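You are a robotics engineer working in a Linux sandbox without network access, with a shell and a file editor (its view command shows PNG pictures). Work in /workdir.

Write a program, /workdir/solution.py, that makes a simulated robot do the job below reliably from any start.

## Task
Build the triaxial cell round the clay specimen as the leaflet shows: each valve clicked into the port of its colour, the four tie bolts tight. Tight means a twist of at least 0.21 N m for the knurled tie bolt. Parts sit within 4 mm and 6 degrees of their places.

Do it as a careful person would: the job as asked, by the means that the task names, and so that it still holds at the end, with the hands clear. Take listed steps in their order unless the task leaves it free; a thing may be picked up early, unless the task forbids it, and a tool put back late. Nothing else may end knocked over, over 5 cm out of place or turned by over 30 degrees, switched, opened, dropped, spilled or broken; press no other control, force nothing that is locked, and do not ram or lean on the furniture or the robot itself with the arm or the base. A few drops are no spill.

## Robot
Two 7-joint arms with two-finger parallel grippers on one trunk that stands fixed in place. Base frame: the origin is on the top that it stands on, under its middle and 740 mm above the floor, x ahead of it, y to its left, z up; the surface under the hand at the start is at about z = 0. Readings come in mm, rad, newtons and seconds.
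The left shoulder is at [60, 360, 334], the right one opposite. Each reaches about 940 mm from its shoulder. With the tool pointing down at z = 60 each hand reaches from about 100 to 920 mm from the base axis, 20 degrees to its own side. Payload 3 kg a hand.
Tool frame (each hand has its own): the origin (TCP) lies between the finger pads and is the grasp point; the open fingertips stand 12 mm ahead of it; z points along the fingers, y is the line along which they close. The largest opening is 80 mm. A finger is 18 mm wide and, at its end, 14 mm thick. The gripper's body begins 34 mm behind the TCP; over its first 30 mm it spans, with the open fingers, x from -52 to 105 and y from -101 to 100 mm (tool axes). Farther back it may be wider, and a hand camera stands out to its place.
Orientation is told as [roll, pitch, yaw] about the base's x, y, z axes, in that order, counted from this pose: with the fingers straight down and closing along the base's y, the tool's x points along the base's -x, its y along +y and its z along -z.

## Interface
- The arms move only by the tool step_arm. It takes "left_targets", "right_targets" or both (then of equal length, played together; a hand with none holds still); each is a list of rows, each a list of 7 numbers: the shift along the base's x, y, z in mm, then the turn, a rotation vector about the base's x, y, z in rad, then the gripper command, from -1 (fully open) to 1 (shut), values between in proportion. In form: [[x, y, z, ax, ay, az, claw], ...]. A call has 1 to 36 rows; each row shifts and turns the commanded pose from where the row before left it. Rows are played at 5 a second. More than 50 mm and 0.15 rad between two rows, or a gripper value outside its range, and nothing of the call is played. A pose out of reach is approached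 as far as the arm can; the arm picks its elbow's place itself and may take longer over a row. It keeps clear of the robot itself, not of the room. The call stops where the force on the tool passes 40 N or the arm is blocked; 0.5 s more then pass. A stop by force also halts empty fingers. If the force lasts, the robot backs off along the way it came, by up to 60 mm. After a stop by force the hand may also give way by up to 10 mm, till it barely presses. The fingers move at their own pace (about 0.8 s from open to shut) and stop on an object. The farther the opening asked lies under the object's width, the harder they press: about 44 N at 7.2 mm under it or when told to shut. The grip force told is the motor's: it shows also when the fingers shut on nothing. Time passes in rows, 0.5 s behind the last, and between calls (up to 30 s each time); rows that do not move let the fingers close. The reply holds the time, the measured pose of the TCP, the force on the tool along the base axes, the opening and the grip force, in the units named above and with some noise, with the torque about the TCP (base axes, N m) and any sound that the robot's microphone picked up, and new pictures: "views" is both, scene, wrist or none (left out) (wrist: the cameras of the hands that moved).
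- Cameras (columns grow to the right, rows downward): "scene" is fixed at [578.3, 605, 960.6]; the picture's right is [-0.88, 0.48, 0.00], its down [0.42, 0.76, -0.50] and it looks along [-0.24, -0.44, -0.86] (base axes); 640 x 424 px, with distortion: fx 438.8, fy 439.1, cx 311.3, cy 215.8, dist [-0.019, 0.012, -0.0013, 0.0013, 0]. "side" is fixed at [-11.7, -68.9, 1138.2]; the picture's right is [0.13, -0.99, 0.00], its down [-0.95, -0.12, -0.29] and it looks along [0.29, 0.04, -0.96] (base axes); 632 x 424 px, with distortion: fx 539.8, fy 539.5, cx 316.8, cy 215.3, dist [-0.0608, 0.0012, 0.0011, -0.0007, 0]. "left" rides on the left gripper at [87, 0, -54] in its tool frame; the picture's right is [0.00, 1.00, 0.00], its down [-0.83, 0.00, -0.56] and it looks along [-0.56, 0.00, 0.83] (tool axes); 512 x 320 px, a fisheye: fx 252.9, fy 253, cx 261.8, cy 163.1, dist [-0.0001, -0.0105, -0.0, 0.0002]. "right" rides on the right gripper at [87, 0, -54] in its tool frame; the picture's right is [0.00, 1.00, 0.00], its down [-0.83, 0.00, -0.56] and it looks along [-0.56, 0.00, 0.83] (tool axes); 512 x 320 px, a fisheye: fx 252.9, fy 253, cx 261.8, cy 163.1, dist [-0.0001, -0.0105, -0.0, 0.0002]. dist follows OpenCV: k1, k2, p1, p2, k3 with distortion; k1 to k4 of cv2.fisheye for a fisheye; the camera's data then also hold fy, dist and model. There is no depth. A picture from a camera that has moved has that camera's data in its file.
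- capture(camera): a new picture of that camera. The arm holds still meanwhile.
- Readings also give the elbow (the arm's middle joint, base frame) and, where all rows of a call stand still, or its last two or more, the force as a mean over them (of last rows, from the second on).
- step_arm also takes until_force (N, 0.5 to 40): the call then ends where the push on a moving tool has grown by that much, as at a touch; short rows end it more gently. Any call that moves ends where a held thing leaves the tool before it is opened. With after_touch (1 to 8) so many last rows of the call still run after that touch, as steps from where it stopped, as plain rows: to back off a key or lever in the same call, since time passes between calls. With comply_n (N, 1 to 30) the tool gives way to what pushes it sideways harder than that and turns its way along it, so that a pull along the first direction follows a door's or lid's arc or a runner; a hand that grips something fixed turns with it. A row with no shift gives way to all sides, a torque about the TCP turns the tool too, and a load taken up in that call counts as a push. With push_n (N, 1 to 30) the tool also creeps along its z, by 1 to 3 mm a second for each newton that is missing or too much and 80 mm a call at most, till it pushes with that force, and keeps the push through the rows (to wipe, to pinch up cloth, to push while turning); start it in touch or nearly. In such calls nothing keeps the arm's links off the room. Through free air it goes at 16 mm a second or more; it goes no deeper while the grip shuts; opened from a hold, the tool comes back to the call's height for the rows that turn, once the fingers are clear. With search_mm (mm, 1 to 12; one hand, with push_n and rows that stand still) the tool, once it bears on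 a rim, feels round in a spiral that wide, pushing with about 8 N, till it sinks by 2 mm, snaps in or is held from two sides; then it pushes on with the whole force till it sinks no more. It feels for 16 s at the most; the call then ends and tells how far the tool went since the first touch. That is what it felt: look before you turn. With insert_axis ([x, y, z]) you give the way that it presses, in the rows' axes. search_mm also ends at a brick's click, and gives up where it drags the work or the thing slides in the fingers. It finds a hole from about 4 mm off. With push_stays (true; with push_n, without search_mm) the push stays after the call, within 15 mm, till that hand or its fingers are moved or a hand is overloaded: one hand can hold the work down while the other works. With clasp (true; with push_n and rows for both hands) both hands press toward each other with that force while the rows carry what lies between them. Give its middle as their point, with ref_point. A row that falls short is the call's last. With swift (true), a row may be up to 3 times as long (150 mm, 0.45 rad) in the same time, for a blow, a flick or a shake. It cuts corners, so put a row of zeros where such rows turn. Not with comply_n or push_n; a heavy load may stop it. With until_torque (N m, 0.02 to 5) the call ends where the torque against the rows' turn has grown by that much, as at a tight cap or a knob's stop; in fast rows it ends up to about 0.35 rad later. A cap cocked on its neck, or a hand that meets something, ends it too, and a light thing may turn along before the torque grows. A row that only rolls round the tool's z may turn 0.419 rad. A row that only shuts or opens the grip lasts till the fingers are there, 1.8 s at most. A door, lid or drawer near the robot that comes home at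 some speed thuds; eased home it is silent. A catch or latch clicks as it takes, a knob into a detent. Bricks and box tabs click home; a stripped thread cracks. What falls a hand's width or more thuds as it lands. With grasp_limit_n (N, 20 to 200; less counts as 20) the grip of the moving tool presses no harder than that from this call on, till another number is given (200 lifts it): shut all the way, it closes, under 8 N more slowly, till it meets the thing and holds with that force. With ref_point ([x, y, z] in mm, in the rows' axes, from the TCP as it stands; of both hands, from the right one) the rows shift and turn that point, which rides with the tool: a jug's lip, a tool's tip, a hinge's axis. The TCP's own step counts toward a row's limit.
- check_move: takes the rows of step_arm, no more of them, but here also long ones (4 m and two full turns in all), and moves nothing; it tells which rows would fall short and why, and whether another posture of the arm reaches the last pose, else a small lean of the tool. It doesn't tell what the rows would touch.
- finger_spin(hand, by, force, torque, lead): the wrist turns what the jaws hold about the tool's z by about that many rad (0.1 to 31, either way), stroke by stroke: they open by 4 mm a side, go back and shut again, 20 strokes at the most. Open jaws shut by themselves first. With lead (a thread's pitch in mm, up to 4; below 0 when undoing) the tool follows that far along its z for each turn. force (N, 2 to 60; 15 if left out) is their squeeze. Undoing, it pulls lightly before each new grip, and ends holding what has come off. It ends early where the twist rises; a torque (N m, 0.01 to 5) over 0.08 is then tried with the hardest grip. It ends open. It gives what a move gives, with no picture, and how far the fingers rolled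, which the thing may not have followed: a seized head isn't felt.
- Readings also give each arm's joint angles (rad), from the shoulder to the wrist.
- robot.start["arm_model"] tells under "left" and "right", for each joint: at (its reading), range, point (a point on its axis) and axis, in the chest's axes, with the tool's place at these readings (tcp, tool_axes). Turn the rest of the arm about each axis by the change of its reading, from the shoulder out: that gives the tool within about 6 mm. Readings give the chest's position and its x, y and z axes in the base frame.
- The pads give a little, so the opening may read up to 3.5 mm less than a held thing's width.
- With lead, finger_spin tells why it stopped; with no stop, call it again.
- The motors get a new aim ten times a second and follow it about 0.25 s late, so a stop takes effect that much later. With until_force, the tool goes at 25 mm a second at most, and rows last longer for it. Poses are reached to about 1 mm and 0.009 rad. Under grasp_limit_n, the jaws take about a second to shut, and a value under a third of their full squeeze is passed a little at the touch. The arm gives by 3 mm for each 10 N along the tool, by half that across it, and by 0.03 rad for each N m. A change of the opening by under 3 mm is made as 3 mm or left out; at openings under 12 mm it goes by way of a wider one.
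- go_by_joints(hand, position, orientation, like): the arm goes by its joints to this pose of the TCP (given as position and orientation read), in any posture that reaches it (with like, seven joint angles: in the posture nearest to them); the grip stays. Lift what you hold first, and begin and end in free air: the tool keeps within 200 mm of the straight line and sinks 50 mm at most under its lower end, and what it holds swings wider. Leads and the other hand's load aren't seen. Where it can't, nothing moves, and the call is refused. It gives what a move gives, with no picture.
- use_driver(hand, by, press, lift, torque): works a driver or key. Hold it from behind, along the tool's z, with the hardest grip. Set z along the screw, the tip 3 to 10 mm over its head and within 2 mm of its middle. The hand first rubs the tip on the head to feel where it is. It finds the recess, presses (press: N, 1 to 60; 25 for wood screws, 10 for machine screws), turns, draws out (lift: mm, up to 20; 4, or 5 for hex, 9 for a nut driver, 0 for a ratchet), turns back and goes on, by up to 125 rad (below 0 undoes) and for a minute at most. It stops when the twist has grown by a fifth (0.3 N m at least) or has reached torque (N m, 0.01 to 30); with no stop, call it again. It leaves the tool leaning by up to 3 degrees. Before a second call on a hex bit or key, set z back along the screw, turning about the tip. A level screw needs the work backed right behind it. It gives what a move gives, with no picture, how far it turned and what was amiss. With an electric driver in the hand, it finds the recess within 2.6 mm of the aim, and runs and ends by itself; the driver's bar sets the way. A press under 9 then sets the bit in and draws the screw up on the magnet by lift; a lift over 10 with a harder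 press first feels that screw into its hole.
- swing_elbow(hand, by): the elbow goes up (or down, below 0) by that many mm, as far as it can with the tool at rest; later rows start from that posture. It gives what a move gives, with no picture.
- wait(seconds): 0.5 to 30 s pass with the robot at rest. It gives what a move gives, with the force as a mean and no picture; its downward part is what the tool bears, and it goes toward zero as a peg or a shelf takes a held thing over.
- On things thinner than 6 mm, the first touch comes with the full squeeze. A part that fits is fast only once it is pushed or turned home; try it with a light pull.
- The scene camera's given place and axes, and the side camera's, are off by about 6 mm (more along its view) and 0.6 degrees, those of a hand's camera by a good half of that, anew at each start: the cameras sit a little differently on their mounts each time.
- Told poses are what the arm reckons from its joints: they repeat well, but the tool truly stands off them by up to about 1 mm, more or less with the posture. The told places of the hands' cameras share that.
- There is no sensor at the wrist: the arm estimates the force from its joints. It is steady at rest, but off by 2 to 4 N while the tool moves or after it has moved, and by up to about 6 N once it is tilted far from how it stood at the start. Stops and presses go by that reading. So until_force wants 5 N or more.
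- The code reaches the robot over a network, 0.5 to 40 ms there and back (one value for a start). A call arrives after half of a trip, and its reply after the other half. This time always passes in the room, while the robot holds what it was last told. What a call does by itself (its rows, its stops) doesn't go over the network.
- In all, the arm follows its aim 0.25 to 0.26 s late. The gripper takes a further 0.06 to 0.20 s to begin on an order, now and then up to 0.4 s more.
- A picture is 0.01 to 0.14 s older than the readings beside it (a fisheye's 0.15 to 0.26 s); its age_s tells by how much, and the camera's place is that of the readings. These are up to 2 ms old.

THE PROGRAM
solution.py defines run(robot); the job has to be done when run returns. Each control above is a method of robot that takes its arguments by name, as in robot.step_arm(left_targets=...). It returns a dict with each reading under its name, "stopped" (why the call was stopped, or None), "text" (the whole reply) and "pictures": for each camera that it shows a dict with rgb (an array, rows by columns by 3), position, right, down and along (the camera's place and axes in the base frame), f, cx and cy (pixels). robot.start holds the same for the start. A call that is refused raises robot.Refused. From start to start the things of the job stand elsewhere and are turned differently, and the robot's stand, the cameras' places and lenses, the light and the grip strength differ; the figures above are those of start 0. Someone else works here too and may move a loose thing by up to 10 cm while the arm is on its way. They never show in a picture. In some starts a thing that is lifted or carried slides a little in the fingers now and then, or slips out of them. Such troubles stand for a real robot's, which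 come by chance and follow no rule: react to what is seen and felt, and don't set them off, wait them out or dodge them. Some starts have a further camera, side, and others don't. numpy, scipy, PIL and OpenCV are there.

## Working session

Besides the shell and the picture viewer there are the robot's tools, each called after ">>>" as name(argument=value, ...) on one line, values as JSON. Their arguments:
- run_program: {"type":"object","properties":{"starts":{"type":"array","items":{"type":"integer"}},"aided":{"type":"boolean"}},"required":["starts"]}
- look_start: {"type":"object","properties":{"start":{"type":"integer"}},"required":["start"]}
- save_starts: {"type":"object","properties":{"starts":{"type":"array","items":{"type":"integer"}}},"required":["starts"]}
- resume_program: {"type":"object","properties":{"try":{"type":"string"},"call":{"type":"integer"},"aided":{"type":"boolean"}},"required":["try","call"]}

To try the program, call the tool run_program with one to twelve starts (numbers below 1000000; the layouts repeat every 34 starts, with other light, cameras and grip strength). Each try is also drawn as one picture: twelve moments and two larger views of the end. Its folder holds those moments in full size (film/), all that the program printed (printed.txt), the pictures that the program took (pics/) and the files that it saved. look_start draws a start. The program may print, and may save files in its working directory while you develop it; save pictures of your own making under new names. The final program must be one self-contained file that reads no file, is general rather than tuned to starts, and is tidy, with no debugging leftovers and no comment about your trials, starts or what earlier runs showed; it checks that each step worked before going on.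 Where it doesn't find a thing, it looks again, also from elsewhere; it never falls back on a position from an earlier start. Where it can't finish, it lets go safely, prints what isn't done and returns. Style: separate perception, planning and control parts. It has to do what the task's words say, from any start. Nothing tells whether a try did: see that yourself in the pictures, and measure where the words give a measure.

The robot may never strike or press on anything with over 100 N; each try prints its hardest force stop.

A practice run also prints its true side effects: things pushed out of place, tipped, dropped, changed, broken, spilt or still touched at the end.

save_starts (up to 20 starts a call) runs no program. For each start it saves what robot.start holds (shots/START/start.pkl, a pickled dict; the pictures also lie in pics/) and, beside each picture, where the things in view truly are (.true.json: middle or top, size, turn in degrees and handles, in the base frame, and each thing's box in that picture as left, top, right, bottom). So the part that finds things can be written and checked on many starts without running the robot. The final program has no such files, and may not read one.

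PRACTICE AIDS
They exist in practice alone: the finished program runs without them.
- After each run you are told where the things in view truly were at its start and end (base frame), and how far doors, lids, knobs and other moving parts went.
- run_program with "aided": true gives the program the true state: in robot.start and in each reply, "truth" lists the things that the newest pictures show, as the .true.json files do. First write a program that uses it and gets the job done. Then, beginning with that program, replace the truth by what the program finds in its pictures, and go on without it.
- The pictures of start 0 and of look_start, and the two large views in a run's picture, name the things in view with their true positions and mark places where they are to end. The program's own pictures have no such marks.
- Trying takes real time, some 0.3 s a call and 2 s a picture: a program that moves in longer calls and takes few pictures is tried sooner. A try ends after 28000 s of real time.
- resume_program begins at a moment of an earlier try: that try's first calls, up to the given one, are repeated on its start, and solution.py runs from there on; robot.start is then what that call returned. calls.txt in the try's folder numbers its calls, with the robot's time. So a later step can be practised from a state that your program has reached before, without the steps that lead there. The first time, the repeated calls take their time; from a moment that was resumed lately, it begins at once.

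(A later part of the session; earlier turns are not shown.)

```bash
cd /workdir; sort -k2 -n tmp/mem.log | tail -2; for d in runs/026*; do echo "#### $d"; grep -n "Trouble\|Error\|Budget\|== fit_valve\|== seek\|== set_aside" $d/log.txt | cut -c1-170 | tail -9; done; grep -A28 Traceback runs/026_start1/log.txt | grep -v "^ *[~^]*$" | tail -14
```

```text
15:22:17 2745 7.08
15:23:17 2911 6.25
#### runs/026_start1
13:[ 167.6] == fit_valve valve red
22:[ 219.0] >> Trouble: the right hand did not arrive: stopped in row 4 (right hand): the held thing left the tool; the commanded pose is now the measured one.
24:[ 222.8] == seek valve red
27:[ 246.0] == fit_valve valve red
50:[ 311.3] >> Trouble: the right hand did not arrive: out of reach.
52:[ 314.0] == fit_valve valve red
103:KeyError: 'valve red'
#### runs/026_start2
44:[ 267.0] == fit_valve valve red
70:[ 329.4] == fit_valve valve blue
78:[ 348.8] == set_aside
90:[ 375.8] >> Trouble: the right hand did not arrive: stopped in row 4 (right hand): the held thing left the tool; the commanded pose is now the measured one.
92:[ 379.7] == seek valve blue
95:[ 397.9] == fit_valve valve blue
117:[ 454.9] >> Trouble: the left hand did not arrive: out of reach.
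119:[ 457.7] == fit_valve valve blue
170:KeyError: 'valve blue'
#### runs/026_start3
147:[ 516.2] == fit_valve valve blue
157:[ 529.1] >> Trouble: the right hand did not arrive: out of reach.
159:[ 531.1] == fit_valve valve blue
167:[ 558.0] == set_aside
185:[ 585.5] >> Trouble: the right hand did not arrive: out of reach.
189:[ 588.2] == fit_valve valve blue
212:[ 651.3] >> Trouble: the left hand did not arrive: out of reach.
214:[ 654.1] == fit_valve valve blue
265:KeyError: 'valve blue'
#### runs/026_start46
16:[ 174.8] == fit_valve valve red
24:[ 217.7] == set_aside
55:[ 280.3] == fit_valve valve blue
69:[ 293.8] >> Trouble: the right hand did not arrive: out of reach.
71:[ 295.8] == fit_valve valve blue
2025:    raise Trouble(f"{control} was refused: {refusal}") from None
2026:<run_path>.Trouble: go_by_joints was refused: it found no way there; nothing moved
2128:RecursionError: maximum recursion depth exceeded
#### runs/026_start5
13:[ 176.2] == fit_valve valve blue
41:[ 277.6] == fit_valve valve red
49:[ 304.0] == set_aside
74:[ 377.1] >> Trouble: the right hand did not arrive: out of reach.
76:[ 379.9] == fit_valve valve red
127:KeyError: 'valve red'
#### runs/026_start6
13:[ 167.5] == fit_valve valve yellow
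41:[ 261.0] == fit_valve valve blue
63:[ 318.3] >> Trouble: the right hand did not arrive: out of reach.
65:[ 321.0] == fit_valve valve blue
116:KeyError: 'valve blue'
#### runs/026_start7
13:[ 168.8] == fit_valve valve blue
41:[ 264.0] == fit_valve valve yellow
63:[ 316.8] >> Trouble: the right hand did not arrive: out of reach.
65:[ 319.6] == fit_valve valve yellow
116:KeyError: 'valve yellow'
#### runs/026_start8
13:[ 171.4] == fit_valve valve blue
22:[ 214.3] >> Trouble: the left hand did not arrive: stopped in row 4 (left hand): the held thing left the tool; the commanded pose is now the measured one.
24:[ 218.3] == seek valve blue
27:[ 242.1] == fit_valve valve blue
55:[ 308.5] == fit_valve valve green
77:[ 365.1] >> Trouble: the left hand did not arrive: out of reach.
79:[ 367.9] == fit_valve valve green
130:KeyError: 'valve green'
    return step(*arguments)
  File "solution.py", line 2460, in g
    r=f(s,*a,**k)
  File "solution.py", line 2150, in fit_valve
    tool = self.thread(arm, self.seat_on("base", VALVE_SEAT, PORTS[VALVES.index(name)]), DECK + 0.6 - VALVE_SEAT, 2.9)
  File "solution.py", line 2099, in thread
    tool = self.hover(arm, seat, depth)
  File "solution.py", line 2064, in hover
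    first = self.bring(arm, seat, depth + 35)
  File "solution.py", line 2049, in bring
    tool = self.aim(arm, planned, seat)
  File "solution.py", line 2059, in aim
    point, axis = seat(view)
  File "solution.py", line 2040, in <lambda>
```

```bash
cd /workdir; sed -n '41,66p' runs/026_start6/log.txt | grep -v best_for | cut -c1-220; sed -n '96,116p' runs/026_start6/log.txt | grep -v "^ *[~^]*$" | cut -c1-200; echo; sed -n '147,190p' runs/026_start3/log.txt | grep -v best_for | cut -c1-200; echo; sed -n '55,82p' runs/026_start46/log.txt | grep -v best_for| cut -c1-200
```

```text
[ 261.0] == fit_valve valve blue
[ 267.6]    around valve blue #35 q0.68 n122 moved [-0.6 -0.1  0. ] err [ 0.7 -0.2  0.3] tilt 85.0/85
[ 271.5]     step_arm {'until_force': 9} L p=[491.5, 128.8, 14.1] F=[0.2, 0.9, -0.4] Tz=0.01 w=28.3 g=0.0 
[ 274.0]     step_arm {'grasp_limit_n': 200} L p=[492.6, 130.3, 13.5] F=[1.0, 0.2, -0.7] Tz=-0.13 w=14.9 g=35.2 
[ 275.3] == hand_over
[ 276.3]    held valve blue #36 q0.60 n48 moved [-0.5  -0.1  -1.72  0.01  1.11 -0.03] err [ 0.8 -1.4  1.1] tilt 86.3/85 before err [ 1.4 -1.9 -0.1] tilt 85.2/85
[ 282.4]    held valve blue #37 q0.74 n50 moved [ 0.15  0.08  0.29 -0.   -0.82 -0.  ] err [-0.9  2.   0.4] tilt 37.7/38 before err [-1.   1.8  0.5] tilt 38.5/38
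[ 289.1]    measure hand_over valve blue #38 q0.81 n89 moved [ 0.1 -2.1  0.6] err [-0.7  0.6  0.4] tilt 37.7/38
[ 293.0]     step_arm {'until_force': 9} R p=[329.8, -1.8, 300.4] F=[5.0, -1.5, 0.0] Tz=0.49 w=31.7 g=0.0 
[ 294.1]     step_arm {'grasp_limit_n': 200} R p=[330.2, -1.9, 300.4] F=[7.0, -0.9, -0.3] Tz=0.41 w=18.7 g=34.9 
[ 305.7]    held valve blue #39 q0.90 n79 moved [-0.07  0.02 -0.24 -0.01  1.09  0.  ] err [-0.5 -0.1  0.1] tilt 1.1/0 before err [-0.  -0.1 -0.1] tilt 0.1/0
[ 305.7]    around base #39 q0.98 n348 moved [0.6 0.3 0. ] err [ 0.3 -0.  -0. ] tilt 0.0/0 yaw -0.5
[ 308.5]    held valve blue #40 q0.94 n78 moved [-0.06  0.05 -0.03 -0.01 -0.08  0.  ] err [-0.5 -0.5  0.1] tilt 0.2/1 before err [-0.5 -0.5  0.1] tilt 0.1/1
[ 308.5]    around base #40 q0.96 n325 moved [-0.  -0.1  0. ] err [ 0.2 -0.1 -0. ] tilt 0.0/0 yaw -0.5
[ 311.0]     step_arm {'until_force': 6.0} R p=[363.8, 88.5, 64.0] F=[0.2, 1.1, 3.4] Tz=0.26 w=18.7 g=34.8 
[ 311.0]    lower short 1.0 end off [0.1 0.6 1. ] end [362.4  88.4  19.2]
[ 311.0]    dab in at [0.09 0.55 0.  ]
[ 315.9]     step_arm {} R p=[363.7, 88.6, 56.2] F=[0.3, -0.3, 12.4] Tz=-0.1 w=18.7 g=34.6 heard: snap
[ 318.3] >> Trouble: the right hand did not arrive: out of reach.
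[ 318.3] == recover
[ 321.0] == fit_valve valve blue
    tool = self.hover(arm, seat, depth)
  File "solution.py", line 2064, in hover
    first = self.bring(arm, seat, depth + 35)
  File "solution.py", line 2049, in bring
    tool = self.aim(arm, planned, seat)
  File "solution.py", line 2059, in aim
    point, axis = seat(view)
  File "solution.py", line 2040, in <lambda>
    return lambda view: (vec(self.refit(view, name)(point)[:2], height), EZ)
  File "solution.py", line 2031, in refit
    self.locate(view, self.landmark)
  File "solution.py", line 1838, in locate
    self.note(name, pose)
  File "solution.py", line 1824, in note
    self.things.update({part: moved * self.things[part] for part in ["base"] + self.fitted})
KeyError: 'valve blue'

[ 516.2] == fit_valve valve blue
[ 524.7]    refused go_by_joints was refused: it found no way there; nothing moved
[ 526.1]    refused go_by_joints was refused: it found no way there; nothing moved
[ 527.1]    refused go_by_joints was refused: it found no way there; nothing moved
[ 528.0]    refused go_by_joints was refused: it found no way there; nothing moved
[ 529.1]     step_arm {} R p=[166.4, -248.1, 79.3] F=[0.4, 0.8, -2.5] Tz=-0.03 w=53.8 g=0.0 right hand out of reach, approached as far as the arm can: row 3 (row 3: the arm would meet the robot's body
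[ 529.1] >> Trouble: the right hand did not arrive: out of reach.
[ 529.1] == recover
[ 531.1] == fit_valve valve blue
[ 552.1]    around valve blue #53 q0.81 n137 moved [-0.5  1.2  0. ] err [0.1 0.7 0.3] tilt 85.0/85
[ 555.0]     step_arm {'until_force': 9} L p=[158.8, -243.7, 15.2] F=[1.0, 0.3, 0.1] Tz=-0.01 w=54.5 g=0.1 
[ 556.6]     step_arm {'grasp_limit_n': 30} L p=[158.8, -243.7, 15.1] F=[0.8, 0.6, 0.3] Tz=0.02 w=46.5 g=26.1 
[ 558.0] == set_aside
[ 563.6]     step_arm {'until_force': 6.0} L p=[159.6, -193.0, 15.5] F=[0.7, -0.3, 0.7] Tz=-0.05 w=46.5 g=26.0 
[ 563.6]    lower short -0.8 end off [ 0.5  0.6 -0.7] end [ 133.9 -195.7    9.5]
[ 566.9]    around valve blue #54 q0.76 n140 moved [ 1.6 -4.3  0. ] err [-0.2  0.5  0.3] tilt 85.0/85
[ 577.9]    refused go_by_joints was refused: it found no way there; nothing moved
[ 578.9]    refused go_by_joints was refused: it found no way there; nothing moved
[ 579.8]    refused go_by_joints was refused: it found no way there; nothing moved
[ 580.7]    refused go_by_joints was refused: it found no way there; nothing moved
[ 581.5]    refused go_by_joints was refused: it found no way there; nothing moved
[ 582.2]    refused go_by_joints was refused: it found no way there; nothing moved
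[ 583.0]     step_arm {} R p=[158.1, -197.5, 74.7] F=[-0.1, 0.2, -0.8] Tz=-0.04 w=27.7 g=0.1 right hand out of reach, approached as far as the arm can: row 1 (row 1: the arm would meet the robot's bod
[ 584.0]    around valve blue #55 q0.81 n134 moved [-0.6 -1.   0. ] err [-0.9 -0.3  0.3] tilt 85.0/85
[ 584.8]     step_arm {} R p=[158.1, -197.5, 74.7] F=[0.1, 0.3, -0.8] Tz=-0.05 w=27.7 g=0.1 right hand out of reach, approached as far as the arm can: row 1 (row 1: the arm would meet the robot's body
[ 585.5]     step_arm {} R p=[158.1, -197.6, 73.4] F=[0.4, 0.3, -0.7] Tz=0.04 w=27.7 g=0.1 right hand out of reach, approached as far as the arm can: row 1 (row 1: the arm would meet the robot's body;
[ 585.5] >> Trouble: the right hand did not arrive: out of reach.
[ 585.5] == recover
[ 588.2] == fit_valve valve blue

[ 280.3] == fit_valve valve blue
[ 289.1]    refused go_by_joints was refused: it found no way there; nothing moved
[ 290.6]    refused go_by_joints was refused: it found no way there; nothing moved
[ 290.6]    refused go_by_joints was refused: it found no way there; nothing moved
[ 291.6]    refused go_by_joints was refused: it found no way there; nothing moved
[ 292.4]    refused go_by_joints was refused: it found no way there; nothing moved
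[ 293.1]    refused go_by_joints was refused: it found no way there; nothing moved
[ 293.1]    refused go_by_joints was refused: it found no way there; nothing moved
[ 293.1]    refused go_by_joints was refused: it found no way there; nothing moved
[ 293.8]     step_arm {} R p=[204.8, -369.4, 83.5] F=[1.4, 0.1, 0.9] Tz=-0.12 w=53.7 g=0.0 right hand out of reach, approached as far as the arm can: row 1 (row 1: the arm would meet the robot's body;
[ 293.8] >> Trouble: the right hand did not arrive: out of reach.
[ 293.8] == recover
[ 295.8] == fit_valve valve blue
[ 301.8]    refused go_by_joints was refused: it found no way there; nothing moved
[ 301.8]    refused go_by_joints was refused: it found no way there; nothing moved
[ 301.8]    refused go_by_joints was refused: it found no way there; nothing moved
[ 302.6]    refused go_by_joints was refused: it found no way there; nothing moved
[ 306.0]    refused go_by_joints was refused: it found no way there; nothing moved
[ 306.0]    refused go_by_joints was refused: it found no way there; nothing moved
[ 306.0]    refused go_by_joints was refused: it found no way there; nothing moved
```

```bash
cd /workdir; for d in runs/026*; do grep -h -A1 "heard: snap" $d/log.txt | cut -c1-130 | grep -v "^--" | paste - - | sed -E 's/ +/ /g; s/step_arm \{\} //; s/Tz.*snap//' | cut -c1-150; done; grep -n "31[0-9]\.\|32[0-2]\." runs/026_start6/calls.txt | head -20; grep -h -B3 "left the tool" runs/026_start[128]/log.txt | grep -v Trouble | cut -c1-200
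```

```text
[ 308.3] R p=[355.8, 109.7, 56.9] F=[-1.6, -2.1, 14.3] 	[ 311.3] >> Trouble: the right hand did not arrive: out of reach.
[ 263.3] L p=[262.7, 17.6, 56.9] F=[5.2, 1.3, 12.9] 	[ 267.0] best_for_either right cost 2.6 own 1.0
[ 325.4] L p=[262.2, 93.4, 56.6] F=[-1.4, 2.6, 11.3] 	[ 329.4] best_for_either None
[ 452.4] L p=[262.8, 55.6, 57.5] F=[2.2, 0.4, 18.5] 	[ 454.9] >> Trouble: the left hand did not arrive: out of reach.
[ 265.4] R p=[301.7, -120.0, 57.1] F=[-0.4, -4.8, 20.8] 	[ 269.3] best_for_either None
[ 336.2] R p=[300.7, -81.6, 55.7] F=[-3.1, 1.4, 15.3] 	[ 340.1] best_for_either None
[ 500.6] R p=[299.3, -6.4, 56.6] F=[-1.0, 2.1, 11.0] 	[ 504.6] best_for_either right cost 6.4 own 1.5
[ 648.9] L p=[300.3, -44.7, 57.2] F=[-4.7, 6.0, 16.4] 	[ 651.3] >> Trouble: the left hand did not arrive: out of reach.
[ 276.7] R p=[302.5, 85.2, 56.3] F=[-2.2, -1.0, 14.8] 	[ 280.3] best_for_either None
[ 274.1] L p=[247.9, 63.5, 57.0] F=[1.7, 3.7, 16.2] 	[ 277.6] best_for_either None
[ 374.7] R p=[250.4, 102.5, 58.2] F=[1.4, -1.2, 12.8] 	[ 377.1] >> Trouble: the right hand did not arrive: out of reach.
[ 257.6] L p=[365.3, 164.2, 57.6] F=[-2.6, 1.4, 10.5] 	[ 261.0] best_for_either None
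[ 315.9] R p=[363.7, 88.6, 56.2] F=[0.3, -0.3, 12.4] 	[ 318.3] >> Trouble: the right hand did not arrive: out of reach.
[ 260.5] L p=[338.5, 162.3, 55.8] F=[-0.5, 1.0, 15.8] 	[ 264.0] best_for_either left cost 4.0 own 1.0
[ 314.4] R p=[355.6, 86.9, 57.4] F=[1.3, -2.0, 13.9] 	[ 316.8] >> Trouble: the right hand did not arrive: out of reach.
[ 305.0] R p=[329.7, -221.8, 56.9] F=[-0.5, 0.0, 16.6] 	[ 308.5] best_for_either None
[ 362.6] L p=[366.3, -216.5, 56.9] F=[0.6, 2.0, 12.2] 	[ 365.1] >> Trouble: the left hand did not arrive: out of reach.
195:195 311.0 s step_arm
196:196 311.7 s step_arm
197:197 312.4 s step_arm
198:198 313.1 s step_arm
199:199 313.8 s step_arm
200:200 314.5 s step_arm
201:201 315.2 s step_arm
202:202 315.9 s step_arm
203:203 317.2 s step_arm
204:204 318.3 s step_arm
205:205 319.3 s wait
206:206 320.0 s step_arm
207:207 321.0 s wait
208:208 322.7 s step_arm
[ 210.2]    around valve red #28 q0.83 n129 moved [ 0.8 -1.1  0. ] err [-0.5 -0.1  0.3] tilt 85.0/85
[ 216.0]     step_arm {'until_force': 9} R p=[148.4, 129.8, 14.0] F=[0.1, -1.1, -0.4] Tz=-0.2 w=27.6 g=0.0 
[ 217.6]     step_arm {'grasp_limit_n': 200} R p=[149.5, 128.4, 14.0] F=[-0.2, -0.9, -0.2] Tz=-0.22 w=14.8 g=32.6 
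[ 219.0]     step_arm {} R p=[149.6, 128.5, 73.7] F=[0.6, -0.3, -1.8] Tz=-0.26 w=0.0 g=24.9 @ 4 (right hand): the held thing left the tool; the commanded pose is now the measured one
--
[ 368.5]    around valve blue #44 q0.75 n129 moved [-0.1  0.4  0. ] err [-0.2  0.6  0.3] tilt 85.0/84
[ 371.4]     step_arm {'until_force': 9} R p=[485.8, -246.8, 14.2] F=[0.8, 0.4, 0.2] Tz=-0.09 w=27.6 g=0.1 
[ 374.6]     step_arm {'grasp_limit_n': 200} R p=[486.1, -246.9, 13.8] F=[0.0, 0.7, -0.6] Tz=-0.14 w=14.6 g=37.5 
[ 375.8]     step_arm {} R p=[485.2, -247.5, 68.2] F=[-0.3, 1.0, -1.4] Tz=-0.2 w=0.0 g=29.1 @ 4 (right hand): the held thing left the tool; the commanded pose is now the measured one
--
[ 207.6]    around valve blue #28 q0.76 n130 moved [-2.2 -0.6  0. ] err [-0.6  0.3  0.3] tilt 85.0/85
[ 211.3]     step_arm {'until_force': 9} L p=[188.7, -146.2, 14.0] F=[0.8, -1.2, 1.8] Tz=-0.02 w=27.5 g=0.1 
[ 212.9]     step_arm {'grasp_limit_n': 200} L p=[189.8, -145.8, 13.7] F=[0.7, -1.0, 2.0] Tz=-0.04 w=15.0 g=36.1 
[ 214.3]     step_arm {} L p=[189.7, -145.8, 72.7] F=[0.1, -2.1, 1.1] Tz=-0.19 w=0.0 g=28.3 @ 4 (left hand): the held thing left the tool; the commanded pose is now the measured one
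```

```bash
cd /workdir; cat src/e_kin.py | sed -n 1,169p | grep -v "^$" | cut -c1-175 | head -150
```

```text
# ============================================================================
# Planning: the arms, the room and ways through it
# ============================================================================
def beads(a, b, radius, spacing=0.7):
    """Spheres (x, y, z, r) along a line."""
    a, b = np.array(a, float), np.array(b, float)
    count = int(np.ceil(norm(b - a) / (radius * spacing))) + 1
    return np.c_[np.linspace(a, b, count), np.full(count, radius)]
def hand_spheres(side):
    """The gripper's body, its camera and the wrist's last link, in the tool frame."""
    parts = [beads([0, -82, z], [0, 82, z], 23, 0.9) for z in (-58, -84)]
    parts += [beads([x, -94, -42], [x, 94, -42], 9, 1.4) for x in (-12, 12)]
    parts += [beads([0, y, -43], [0, y, -95], 10, 1.5) for y in (-93, 93)]
    parts += [beads([-41, -8, z], [-41, 8, z], 14, 1.2) for z in (-55, -72)]
    parts += [beads([92, -4, -60], [92, 4, -60], 18), beads([82, 0, -70], [35, 0, -98], 15, 1.2),
              beads([0, 0, -122], [0, 0, -160], 47), beads([0, -70, -126], [0, 74, -126], 25, 1.0),
              beads([0, -98, -85], [0, -98, -118], 14, 1.2)]
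    return np.vstack(parts) * [1, -side, 1, 1]
def finger_spheres(opening):
    half = []
    for x in (-5, 5):
        half += [beads([x, 4.5, 7.5], [x, 4.5, -6], 4.7, 1.0), beads([x, 9.5, 7.5], [x, 10.5, -6], 4.7, 1.0)]
    half.append(beads([0, 11, -12], [0, 17, -30], 11.5))
    half = np.vstack(half) + [0, opening / 2, 0, 0]
    return np.vstack([half, half * [1, -1, 1, 1]])
class Chain:
    """One arm's kinematics and shape.  Methods take joint angles as arrays (..., 7)."""
    LEVER = 300.0
    def __init__(self, start, hand):
        model = start["arm_model"][hand]
        chest = Pose(start["chest position"], np.array(start["chest axes"], float).T)
        self.side = 1 if hand == "left" else -1
        self.zero = np.array(model["at"])
        self.low, self.high = np.array(model["range"]).T
        self.points = chest(model["point"])
        self.axes = unit(np.array(model["axis"]) @ chest.R.T)
        self.tool = chest * Pose(model["tcp"], Rotation.from_matrix(np.array(model["tool_axes"]).T).as_matrix())
        self.shoulder = self.points[0]
        self.skew = np.array([np.cross(np.eye(3), a) for a in self.axes])
        self.link_of, self.links = self._link_spheres()
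        self.hand = hand_spheres(self.side)
    def _link_spheres(self):
        shoulder, _, upper, elbow, wrist, _, last = self.points
        axes, inward = self.axes, -self.side * self.axes[5]
        fore = unit(axes[4] * dot(axes[4], wrist - elbow))
        root = wrist - fore * dot(wrist - elbow, fore)
        hub = last + self.tool.axis * dot(wrist - last, self.tool.axis)
        groups = [(0, beads(shoulder - 72 * axes[1], shoulder + 72 * axes[1], 60, 1.2)),
                  (2, beads(shoulder + 0.35 * (upper - shoulder), shoulder + 0.85 * (upper - shoulder), 63)),
                  (3, beads(elbow - 58 * axes[3], elbow + 58 * axes[3], 58, 1.0)),
                  (3, beads(root + 60 * fore, root + 170 * fore, 61)),
                  (4, beads(wrist - 175 * fore + 50 * inward, wrist - 50 * fore + 85 * inward, 44)),
                  (4, beads(wrist, wrist + 76 * inward, 56)),
                  (5, beads(hub - 45 * self.tool.axis, hub + 20 * self.tool.axis, 52)),
                  (5, beads(wrist, hub, 50)[1:-1])]
        return np.concatenate([[k] * len(g) for k, g in groups]), np.vstack([g for _, g in groups])
    def motions(self, q):
        """How each link has turned and shifted from the model's posture."""
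        delta = np.asarray(q, float) - self.zero
        R, t = np.eye(3), np.zeros(3)
        Rs, ts = [], []
        for k in range(7):
            angle = delta[..., k, None, None]
            own = np.eye(3) + np.sin(angle) * self.skew[k] + (1 - np.cos(angle)) * (self.skew[k] @ self.skew[k])
            after = R @ own
            t = t + (R - after) @ self.points[k]
            R = after
            Rs.append(R)
            ts.append(t)
        return np.stack(Rs, -3), np.stack(ts, -2)
    def forward(self, q):
        R, t = self.motions(q)
        return R[..., 6, :, :] @ self.tool.p + t[..., 6, :], R[..., 6, :, :] @ self.tool.R
    def pose(self, q):
        return Pose(*self.forward(q))
    def spheres(self, q, carried):
        """Centres (..., n, 3) of the links' spheres, then of those carried in the tool frame."""
        R, t = self.motions(q)
        links = np.einsum("...kij,kj->...ki", R[..., self.link_of, :, :], self.links[:, :3]) + t[..., self.link_of, :]
        held = self.tool(carried[:, :3]) @ np.swapaxes(R[..., 6, :, :], -1, -2) + t[..., 6, None, :]
        return np.concatenate([links, held], -2)
    def slack(self, q):
        """How far the joint that is nearest to its end is from it."""
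        return np.minimum(q - self.low, self.high - q).min(-1)
    def jacobian(self, q):
        """The tool's position and rotation, and (..., 7, 6) how each joint moves them."""
        Rs, ts = self.motions(q)
        p = Rs[..., 6, :, :] @ self.tool.p + ts[..., 6, :]
        axes = np.einsum("...kij,kj->...ki", Rs, self.axes)
        pivots = np.einsum("...kij,kj->...ki", Rs, self.points) + ts
        J = np.concatenate([np.cross(axes, p[..., None, :] - pivots) / self.LEVER, axes], -1)
        return p, Rs[..., 6, :, :] @ self.tool.R, J
    def track(self, q, p, R, rounds=3):
        """The posture that the arm comes to when its tool makes a short move to (p, R)."""
        for _ in range(rounds):
            here, axes, J = self.jacobian(q)
            error = np.concatenate([(p - here) / self.LEVER, np.cross(axes, R, axis=-2).sum(-1) / 2], -1)
            normal = np.swapaxes(J, -1, -2) @ J + 1e-4 * np.eye(6)
            q = q + (J @ np.linalg.solve(normal, error[..., None]))[..., 0]
        return q
    def to_ask_for(self, q):
        """go_by_joints lets the elbow drift towards the joints' middles: ask for a little less."""
        swing = np.linalg.svd(self.jacobian(q)[2])[0][:, 6]
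        asked = q - 0.06 * swing * (swing @ ((self.low + self.high) / 2 - q))
        return np.clip(asked, self.low + 0.01, self.high - 0.01)
    def postures(self, p, R, count=72):
        """All postures, sampled by the last joint, for tool poses (n, 3), (n, 3, 3).
        Returns the index of the pose that each belongs to, and the joint angles.
        """
        shoulder, _, upper, elbow, wrist, _, last = self.points
        axes = self.axes
        upper_len, fore_len = norm(elbow - shoulder), norm(wrist - elbow)
        roll = np.linspace(self.low[6], self.high[6], count + 2)[1:-1]
        back = turn(np.outer(self.zero[6] - roll, axes[6]))
        whole = (R @ self.tool.R.T)[:, None]
        link6 = whole @ back
        w = (p + whole[:, 0] @ (last - self.tool.p))[:, None] + link6 @ (wrist - last)
        a6, a7 = link6 @ axes[5], link6 @ axes[6]
        reach = norm(w - shoulder)
        line = unit(w - shoulder)
        at_wrist = (reach ** 2 + fore_len ** 2 - upper_len ** 2) / (2 * reach * fore_len)
        at_shoulder = (reach ** 2 + upper_len ** 2 - fore_len ** 2) / (2 * reach * upper_len)
        fore_sign, upper_sign = np.sign(dot(axes[4], wrist - elbow)), np.sign(dot(axes[2], elbow - shoulder))
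        with np.errstate(invalid="ignore", divide="ignore"):
            cone5 = np.arccos(at_wrist) + angle_between(axes[4] * fore_sign, wrist - elbow)
            cone3 = np.arccos(at_shoulder) + angle_between(axes[2] * upper_sign, elbow - shoulder)
            e1 = unit(a6 - line * dot(a6, line)[..., None])
            swing = np.arccos(dot(a6, line) / (np.tan(cone5) * dot(a6, e1)))
        bend = np.sign(dot(axes[3], np.cross(elbow - shoulder, wrist - shoulder)))
        def twist(before, about, after):
            return np.arctan2(dot(np.cross(before, after), about), dot(before, after) - dot(before, about) * dot(after, about))
        found = []
        for way, flip in itertools.product((1, -1), (1, -1)):
            out = e1 * np.cos(swing)[..., None] + way * np.cross(line, e1) * np.sin(swing)[..., None]
            a5 = fore_sign * (line * np.cos(cone5)[..., None] - out * np.sin(cone5)[..., None])
            a3 = upper_sign * (line * np.cos(cone3)[..., None] + out * np.sin(cone3)[..., None])
            a2 = flip * unit(np.cross(axes[0], a3))
            now = [EX, axes[0], a2, a3, bend * np.cross(out, line), a5, a6, a7]
            then = [EX, *axes]
            q = [self.zero[k] + twist(*now[k:k + 3]) - twist(*then[k:k + 3]) for k in range(6)]
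            found.append(np.stack([*q, np.broadcast_to(roll, reach.shape)], -1))
        middle = (self.low + self.high) / 2
        q = middle + wrap(np.concatenate(found, 1) - middle)
        valid = np.nan_to_num(self.slack(q), nan=-1) > 0
        return np.nonzero(valid)[0], q[valid]
```

```bash
cd /workdir; wc -l src/*.py dev/*.py tmp/*.py; cat src/a_head.py src/b_geom.py src/c_parts.py
```

```text
    17 src/a_head.py
   145 src/b_geom.py
    55 src/c_parts.py
   171 src/d1_view.py
   165 src/d2_looks.py
   193 src/d3_find.py
    69 src/d4_stock.py
   169 src/e_kin.py
   267 src/f_plan.py
   215 src/g_moves.py
   202 src/h_ctrl.py
   334 src/j_job.py
   390 src/k_steps.py
    49 dev/arm.py
    13 dev/distr.py
     2 dev/edit.py
    25 dev/exp.py
    51 dev/exp2.py
    39 dev/fitrim.py
    40 dev/geo.py
   139 dev/hooks.py
    24 dev/kin0.py
    13 dev/leaf.py
     6 dev/lib.py
    38 dev/meas1.py
    11 dev/meas2.py
    18 dev/meas3.py
     9 dev/meas4.py
    14 dev/meas5.py
    14 dev/mont.py
    47 dev/off.py
    21 dev/off2.py
    34 dev/offplan.py
    37 dev/sheet.py
    12 dev/t.py
    15 dev/t_anv.py
    18 dev/t_arm.py
    11 dev/t_cal.py
     6 dev/t_close.py
    33 dev/t_col.py
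    28 dev/t_fit.py
    27 dev/t_ho.py
    25 dev/t_kin.py
    16 dev/t_l2.py
     8 dev/t_leaf.py
    15 dev/t_legs.py
    10 dev/t_mount.py
    10 dev/t_pinch.py
     6 dev/t_pts.py
    11 dev/t_search.py
     5 dev/t_seek.py
    15 dev/t_stock.py
    12 dev/t_v.py
     9 dev/t_x.py
    22 dev/t_y.py
    19 dev/truth.py
    95 tmp/e1.py
   192 tmp/e2.py
   236 tmp/f_plan_prm.py
     5 tmp/glides.py
  2276 tmp/joined.py
     1 tmp/r.py
    17 tmp/x.py
     9 tmp/y.py
  6200 total
"""Build the triaxial cell round the clay specimen, in the leaflet's order.

The file has five parts: the parts' dimensions and plain geometry, perception,
planning, control, and the job itself.  Lengths are in mm, angles in rad.
"""
import copy
import itertools
from collections import namedtuple

import cv2
import numpy as np
from scipy import ndimage
from scipy.optimize import least_squares
from scipy.sparse.csgraph import dijkstra
from scipy.spatial.distance import cdist
from scipy.spatial.transform import Rotation

# ============================================================================
# Geometry
# ============================================================================

EX, EY, EZ = np.eye(3)
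TOOL_DOWN = np.diag([-1.0, 1.0, -1.0])


def vec(*values):
    return np.hstack(values).astype(float)


def unit(v):
    return v / np.maximum(np.linalg.norm(v, axis=-1, keepdims=True), 1e-12)


def dot(a, b):
    return np.sum(a * b, axis=-1)


def norm(v):
    return np.linalg.norm(v, axis=-1)


def wrap(angle, period=2 * np.pi):
    return (angle + period / 2) % period - period / 2


def turn(rotvec):
    return Rotation.from_rotvec(np.asarray(rotvec, float)).as_matrix()


def rotvec_of(matrix):
    return Rotation.from_matrix(matrix).as_rotvec()


def heading(angle):
    return np.stack([np.cos(angle), np.sin(angle), np.zeros_like(angle)], -1)


def bearing(v):
    return np.arctan2(v[..., 1], v[..., 0])


def across(axis):
    """Two unit vectors square to an axis and to each other."""
    first = unit(np.cross(EY if abs(axis[1]) < 0.9 else EX, axis))
    return first, np.cross(axis, first)


def angle_between(a, b):
    return np.arctan2(norm(np.cross(a, b)), dot(a, b))


def turn_onto(a, b):
    """The smallest rotation that takes direction a to direction b."""
    return turn(unit(np.cross(a, b)) * angle_between(a, b))


class Pose:
    """A rigid motion: position p and rotation matrix R."""

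    def __init__(self, p=(0, 0, 0), R=np.eye(3)):
        self.p, self.R = np.array(p, float), np.array(R, float)

    @staticmethod
    def flat(p, yaw=0.0):
        return Pose(p, turn(EZ * yaw))

    @staticmethod
    def tool(p, yaw=0.0, tilt=0.0):
        """Fingers down; yaw is where the hand's camera faces, and tilt lifts that camera."""
        return Pose(p, turn(EZ * yaw) @ turn(EY * tilt) @ TOOL_DOWN)

    def __mul__(self, other):
        return Pose(self(other.p), self.R @ other.R)

    def __call__(self, points):
        return np.asarray(points, float) @ self.R.T + self.p

    def inverse(self):
        return Pose(-self.R.T @ self.p, self.R.T)

    def shifted(self, by):
        return Pose(self.p + by, self.R)

    def nudged(self, twist):
        """Shifted by twist[:3] and turned about its origin by twist[3:], in outer axes."""
        return Pose(self.p + twist[:3], turn(twist[3:]) @ self.R)

    def twist_to(self, other):
        return vec(other.p - self.p, rotvec_of(other.R @ self.R.T))

    @property
    def axis(self):
        return self.R[:, 2]

    @property
    def yaw(self):
        return bearing(self.R[:, 0])


def circle(radius, z=0.0, count=12):
    return radius * heading(np.linspace(0, 2 * np.pi, count, endpoint=False)) + z * EZ


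class Solid(namedtuple("Solid", "pose half rounding")):
    """A box whose outline is grown by a rounding radius: a block or a cylinder."""

    @staticmethod
    def block(x, y, z):
        low, high = np.array([x, y, z], float).T
        return Solid(Pose((low + high) / 2), (high - low) / 2, 0.0)

    @staticmethod
    def cylinder(radius, bottom, top):
        return Solid(Pose([0, 0, (bottom + top) / 2]), vec(0, 0, (top - bottom) / 2), radius)

    def at(self, pose):
        return self._replace(pose=pose * self.pose)

    def distance(self, points):
        d = np.abs((points - self.pose.p) @ self.pose.R) - self.half
        x, y, z = d[..., 0], d[..., 1], d[..., 2]
        flat = np.hypot(np.maximum(x, 0), np.maximum(y, 0)) + np.minimum(np.maximum(x, y), 0) - self.rounding
        return np.hypot(np.maximum(flat, 0), np.maximum(z, 0)) + np.minimum(np.maximum(flat, z), 0)

    def first_hit(self, eye, rays, grown=0.0):
        """How many times each ray goes from the eye to the solid, grown by that much."""
        start = (eye - self.pose.p) @ self.pose.R
        rays = rays @ self.pose.R + 1e-9
        half = self.half + self.rounding * vec(1, 1, 0) + grown
        enters, leaves = 0.0, np.inf
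        for k in range(3):
            middle, spread = -start[k] / rays[..., k], np.abs(half[k] / rays[..., k])
            enters, leaves = np.maximum(enters, middle - spread), np.minimum(leaves, middle + spread)
        if self.rounding:
            flat = rays[..., 0] ** 2 + rays[..., 1] ** 2
            middle = -rays[..., :2] @ start[:2] / flat
            spread = middle ** 2 - (start[:2] @ start[:2] - half[0] ** 2) / flat
            spread = np.sign(spread) * np.sqrt(np.abs(spread))
            enters, leaves = np.maximum(enters, middle - spread), np.minimum(leaves, middle + spread)
        return np.where(enters < leaves, enters, np.inf)


# ============================================================================
# The parts.  Each has its origin in the middle of its underside and z upward.
# ============================================================================

COLOURS = ("red", "blue", "green", "yellow")
VALVES = [f"valve {colour}" for colour in COLOURS]
BOLTS = [f"bolt {number}" for number in (1, 2, 3, 4)]
DECK = 22.0
SPIGOT_TOP = 33.0
PEDESTAL_TOP = 44.0
PORTS = np.array([[x, -92.0, DECK] for x in (-57, -19, 19, 57)])
BOLT_HOLES = np.array([[x, y, 0.0] for x, y in ((-44, -44), (44, 44), (44, -44), (-44, 44))])
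PLATE_FACE = 18.0
RACK_HOLES = np.array([[x, 0.0, 0.0] for x in (-100, -50, 0, 50, 100)])
LEAFLET_FACE = Pose(R=turn(-EY * 0.96))

# Round parts as (radius, bottom, top) sections.
TURNED = {
    "valve": [(4, 0, 12), (8, 12, 32), (10, 32, 47)],
    "ring": [(46.5, 0, 5)],
    "stone": [(19, 0, 6.4)],
    "specimen": [(19, 0, 76)],
    "cap": [(19, 0, 21)],
    "chamber": [(46, 0, 140)],
    "bolt": [(4, 0, 167), (14, 167, 191)],
    "piston": [(6, 0, 115)],
    "anvil": [(13, 0, 22)],
}
SHAPES = {kind: [Solid.cylinder(*s) for s in sections] for kind, sections in TURNED.items()}
SHAPES.update({
    "base": [Solid.block((-75, 75), (-112, 64), (0, DECK)), Solid.cylinder(39, 0, SPIGOT_TOP),
             Solid.cylinder(19, 0, PEDESTAL_TOP)],
    "plate": [Solid.block((-57, 57), (-57, 57), (0, PLATE_FACE)), Solid.cylinder(16, 0, 46)],
    "tray": [Solid.block((-125, 125), (-50, 50), (0, 8))],
    "valve stand": [Solid.block((-90, 90), (-22, 22), (0, 22))],
    "bolt rack": [Solid.block((-125, 125), (-30, 30), (0, 50))],
    "unseen": [Solid.block((150, 900), (-800, 800), (0, 270))],
    "leaflet": [Solid.block((0, 310), (-212, 212), (-250, 0)).at(LEAFLET_FACE)],
})


def kind_of(name):
    """'valve red' is a valve and 'stone 2' a stone."""
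    return name if name in SHAPES else name.split()[0]


def opaque(name):
    """The solids of a part that hide what is behind them."""
    return [] if name in ("ring", "chamber") else SHAPES[kind_of(name)]


def solids_of(things, without=()):
    return [s.at(pose) for name, pose in things.items() if name not in without for s in SHAPES[kind_of(name)]]
```

```bash
cd /workdir; cat src/h_ctrl.py
```

```text
# ============================================================================
# Control
# ============================================================================

class Trouble(Exception):
    """A step did not go as planned; it can be tried again."""


class Arm:
    """One arm with its gripper and camera."""

    OPEN = 80.0

    def __init__(self, rig, hand):
        self.rig, self.robot, self.hand = rig, rig.robot, hand
        self.chain = Chain(rig.robot.start, hand)
        self.eye = Eye()
        if hand in rig.robot.start["pictures"]:
            self.eye.note(self.pose, rig.robot.start["pictures"][hand])
        self.asked_opening = self.OPEN
        self.load = self.held = self.grip = None
        self.way_out = None
        self.shunned = []

    def reading(self, name):
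        return np.array(self.rig.reply[f"{self.hand}_{name}"], float)

    @property
    def q(self):
        return self.reading("joint angles")

    @property
    def pose(self):
        return Pose(self.reading("position"), Rotation.from_euler("xyz", self.reading("orientation")).as_matrix() @ TOOL_DOWN)

    @property
    def opening(self):
        return float(self.reading("width"))

    @property
    def force(self):
        return self.reading("wrist_force")

    @property
    def holds(self):
        return self.load is not None and self.opening > 0.45 * self.grip.width

    def carried(self, opening=None, load=True):
        """Spheres round all that rides with the tool."""
        parts = [self.chain.hand, finger_spheres(self.opening if opening is None else opening)]
        if load and self.load:
            parts.append(load_spheres(self.load, self.held))
        return np.vstack(parts)

    def spheres(self, q=None, load=True):
        """Spheres round the whole arm, as it stands or in posture q."""
        carried = self.carried(load=load)
        centres = self.chain.spheres(self.q if q is None else q, carried)
        return np.c_[centres, vec(self.chain.links[:, 3], carried[:, 3])]

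    def call(self, control, **arguments):
        try:
            self.rig.reply = getattr(self.robot, control)(**arguments)
        except self.robot.Refused as refusal:
            raise Trouble(f"{control} was refused: {refusal}") from None
        self.rig.sounds += [line for line in self.rig.reply["text"].splitlines() if line.startswith("heard")]
        return self.rig.reply

    def play(self, twists, **options):
        """Plays rows; returns why they were stopped, or None."""
        rows = [[*map(float, twist), 1 - 2 * self.asked_opening / self.OPEN] for twist in twists]
        for first in range(0, len(rows), 36):
            reply = self.call("step_arm", **{f"{self.hand}_targets": rows[first:first + 36]}, **options)
            if reply["stopped"]:
                return reply["stopped"]
        return None

    def shift(self, twist, speed, **options):
        count = int(np.ceil(max(norm(twist[:3]) / (speed / 5), norm(twist[3:]) / 0.1, 1)))
        return self.play([twist / count] * count, **options)

    def glide(self, pose, speed=100.0, **options):
        """A straight move that is meant to meet nothing."""
        stopped = self.shift(self.pose.twist_to(pose), speed, **options)
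        if stopped or norm(self.pose.p - pose.p) > 6:
            raise Trouble(f"the {self.hand} hand did not arrive: {stopped or 'out of reach'}")

    def way_to(self, pose, along=0.0):
        """The shift that a point that far up the load, or else the TCP, has to make to get to a tool pose."""
        point = self.held(along * EZ) if self.load else np.zeros(3)
        return pose(point) - self.pose(point)

    def settle(self, pose, within=0.7, along=0.0):
        """Trims the tool's pose, which a single move reaches to about 1 mm."""
        for _ in range(3):
            way = self.way_to(pose, along)
            if norm(self.pose.twist_to(pose)[3:]) > 0.011:
                self.glide(pose, 40)
            elif norm(way) > within:
                self.glide(self.pose.shifted(way), 40)

    def feel(self, by, force=6.0, speed=10.0):
        """Moves until the tool is pushed back with that force; tells whether it was."""
        return self.shift(vec(by, 0, 0, 0), speed, until_force=force) is not None

    def set_opening(self, opening, force=None):
        self.asked_opening = float(np.clip(opening, 0, self.OPEN))
        self.play([np.zeros(6)], **({} if force is None else {"grasp_limit_n": force}))

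    def is_held_down(self):
        """Tells by a light pull whether the thing in the jaws is fast; puts it down again if it is not."""
        height = self.pose.p[2]
        fast = self.feel(5 * EZ, 6) and self.pose.p[2] - height < 2.5
        if not fast:
            self.feel(-7 * EZ)
        return fast

    def roll(self, angle, step=0.4, **options):
        """Turns about the tool's own axis, clockwise as seen from the wrist."""
        count = int(np.ceil(abs(angle) / step))
        return self.play([vec(0, 0, 0, self.pose.axis * angle / count)] * count, **options)

    def rolled_since(self, pose):
        """How far the upright tool has turned clockwise from that pose."""
        return (pose.yaw - self.pose.yaw + 0.3) % (2 * np.pi) - 0.3

    def wind(self, angle, step):
        """Turns what the jaws hold, unless it resists; returns how far it went and whether it did resist."""
        start = self.pose
        stopped = self.roll(angle, step, until_torque=0.3)
        if stopped and "torque" not in stopped:
            raise Trouble(f"the {self.hand} hand was stopped in a turn: {stopped}")
        return self.rolled_since(start), stopped is not None

    def rest(self, seconds=0.5):
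        self.call("wait", seconds=seconds)

    def go_to_posture(self, q):
        """A straight joint move.  One that is refused is made in halves, a short one by rows."""
        pose = self.chain.pose(q)
        try:
            reply = self.call("go_by_joints", hand=self.hand, position=pose.p.tolist(),
                              orientation=Rotation.from_matrix(pose.R @ TOOL_DOWN).as_euler("xyz").tolist(),
                              like=self.chain.to_ask_for(q).tolist())
        except Trouble:
            if np.abs(q - self.q).max() < 0.12:
                return self.glide(pose)
            self.go_to_posture((self.q + q) / 2)
            return self.go_to_posture(q)
        if reply["stopped"]:
            raise Trouble(f"the {self.hand} arm was stopped on its way: {reply['stopped']}")

    def distance_from(self, q):
        """How far any part of the arm is from where it would be in posture q."""
        here, there = self.chain.spheres(np.array([self.q, q]), self.chain.hand)
        return norm(here - there).max()


class Rig:
    """Both arms, and what is known of the things around them."""

    def __init__(self, robot):
        self.robot, self.reply = robot, robot.start
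        self.arms = {hand: Arm(self, hand) for hand in ("left", "right")}
        self.things = {}
        self.sounds = []
        self.rng = np.random.default_rng(0)

    def other(self, arm):
        return self.arms["right" if arm.hand == "left" else "left"]

    def room(self, arm, without=(), other_q=None):
        other = self.other(arm)
        spheres = other.spheres(other_q, other.load not in without)
        return Room(arm.chain, other.chain, spheres, solids_of(self.things, without), arm.shunned)

    def look(self, arm):
        """A picture from an arm's camera, taken at rest."""
        arm.rest()
        picture = self.robot.capture(camera=arm.hand)["pictures"][arm.hand]
        arm.eye.note(arm.pose, picture)
        links = arm.spheres()[np.flatnonzero(arm.chain.link_of < 4)]
        view = View(picture, arm.eye, arm.opening, np.vstack([links, self.other(arm).spheres(load=False)]))
        return view.behind(MAST + [s for a in self.arms.values() for s in robot_solids(a.chain)])

    def travel(self, arm, goal):
        """Takes an arm to a posture through free air."""
        for _ in range(4):
            if arm.distance_from(goal) < 3:
                return
            path = Router(self.room(arm), arm.q, goal, arm.carried(), arm.load is not None, self.rng).route()
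            if path is None:
                raise Trouble(f"no way for the {arm.hand} arm")
            for leg in [leg for a, b in zip([arm.q] + path, path) for leg in legs(arm.chain, a, b)]:
                arm.go_to_posture(leg)
                if arm.distance_from(leg) > 30:
                    break
            else:
                return
        raise Trouble(f"the {arm.hand} arm does not take the planned posture")
```

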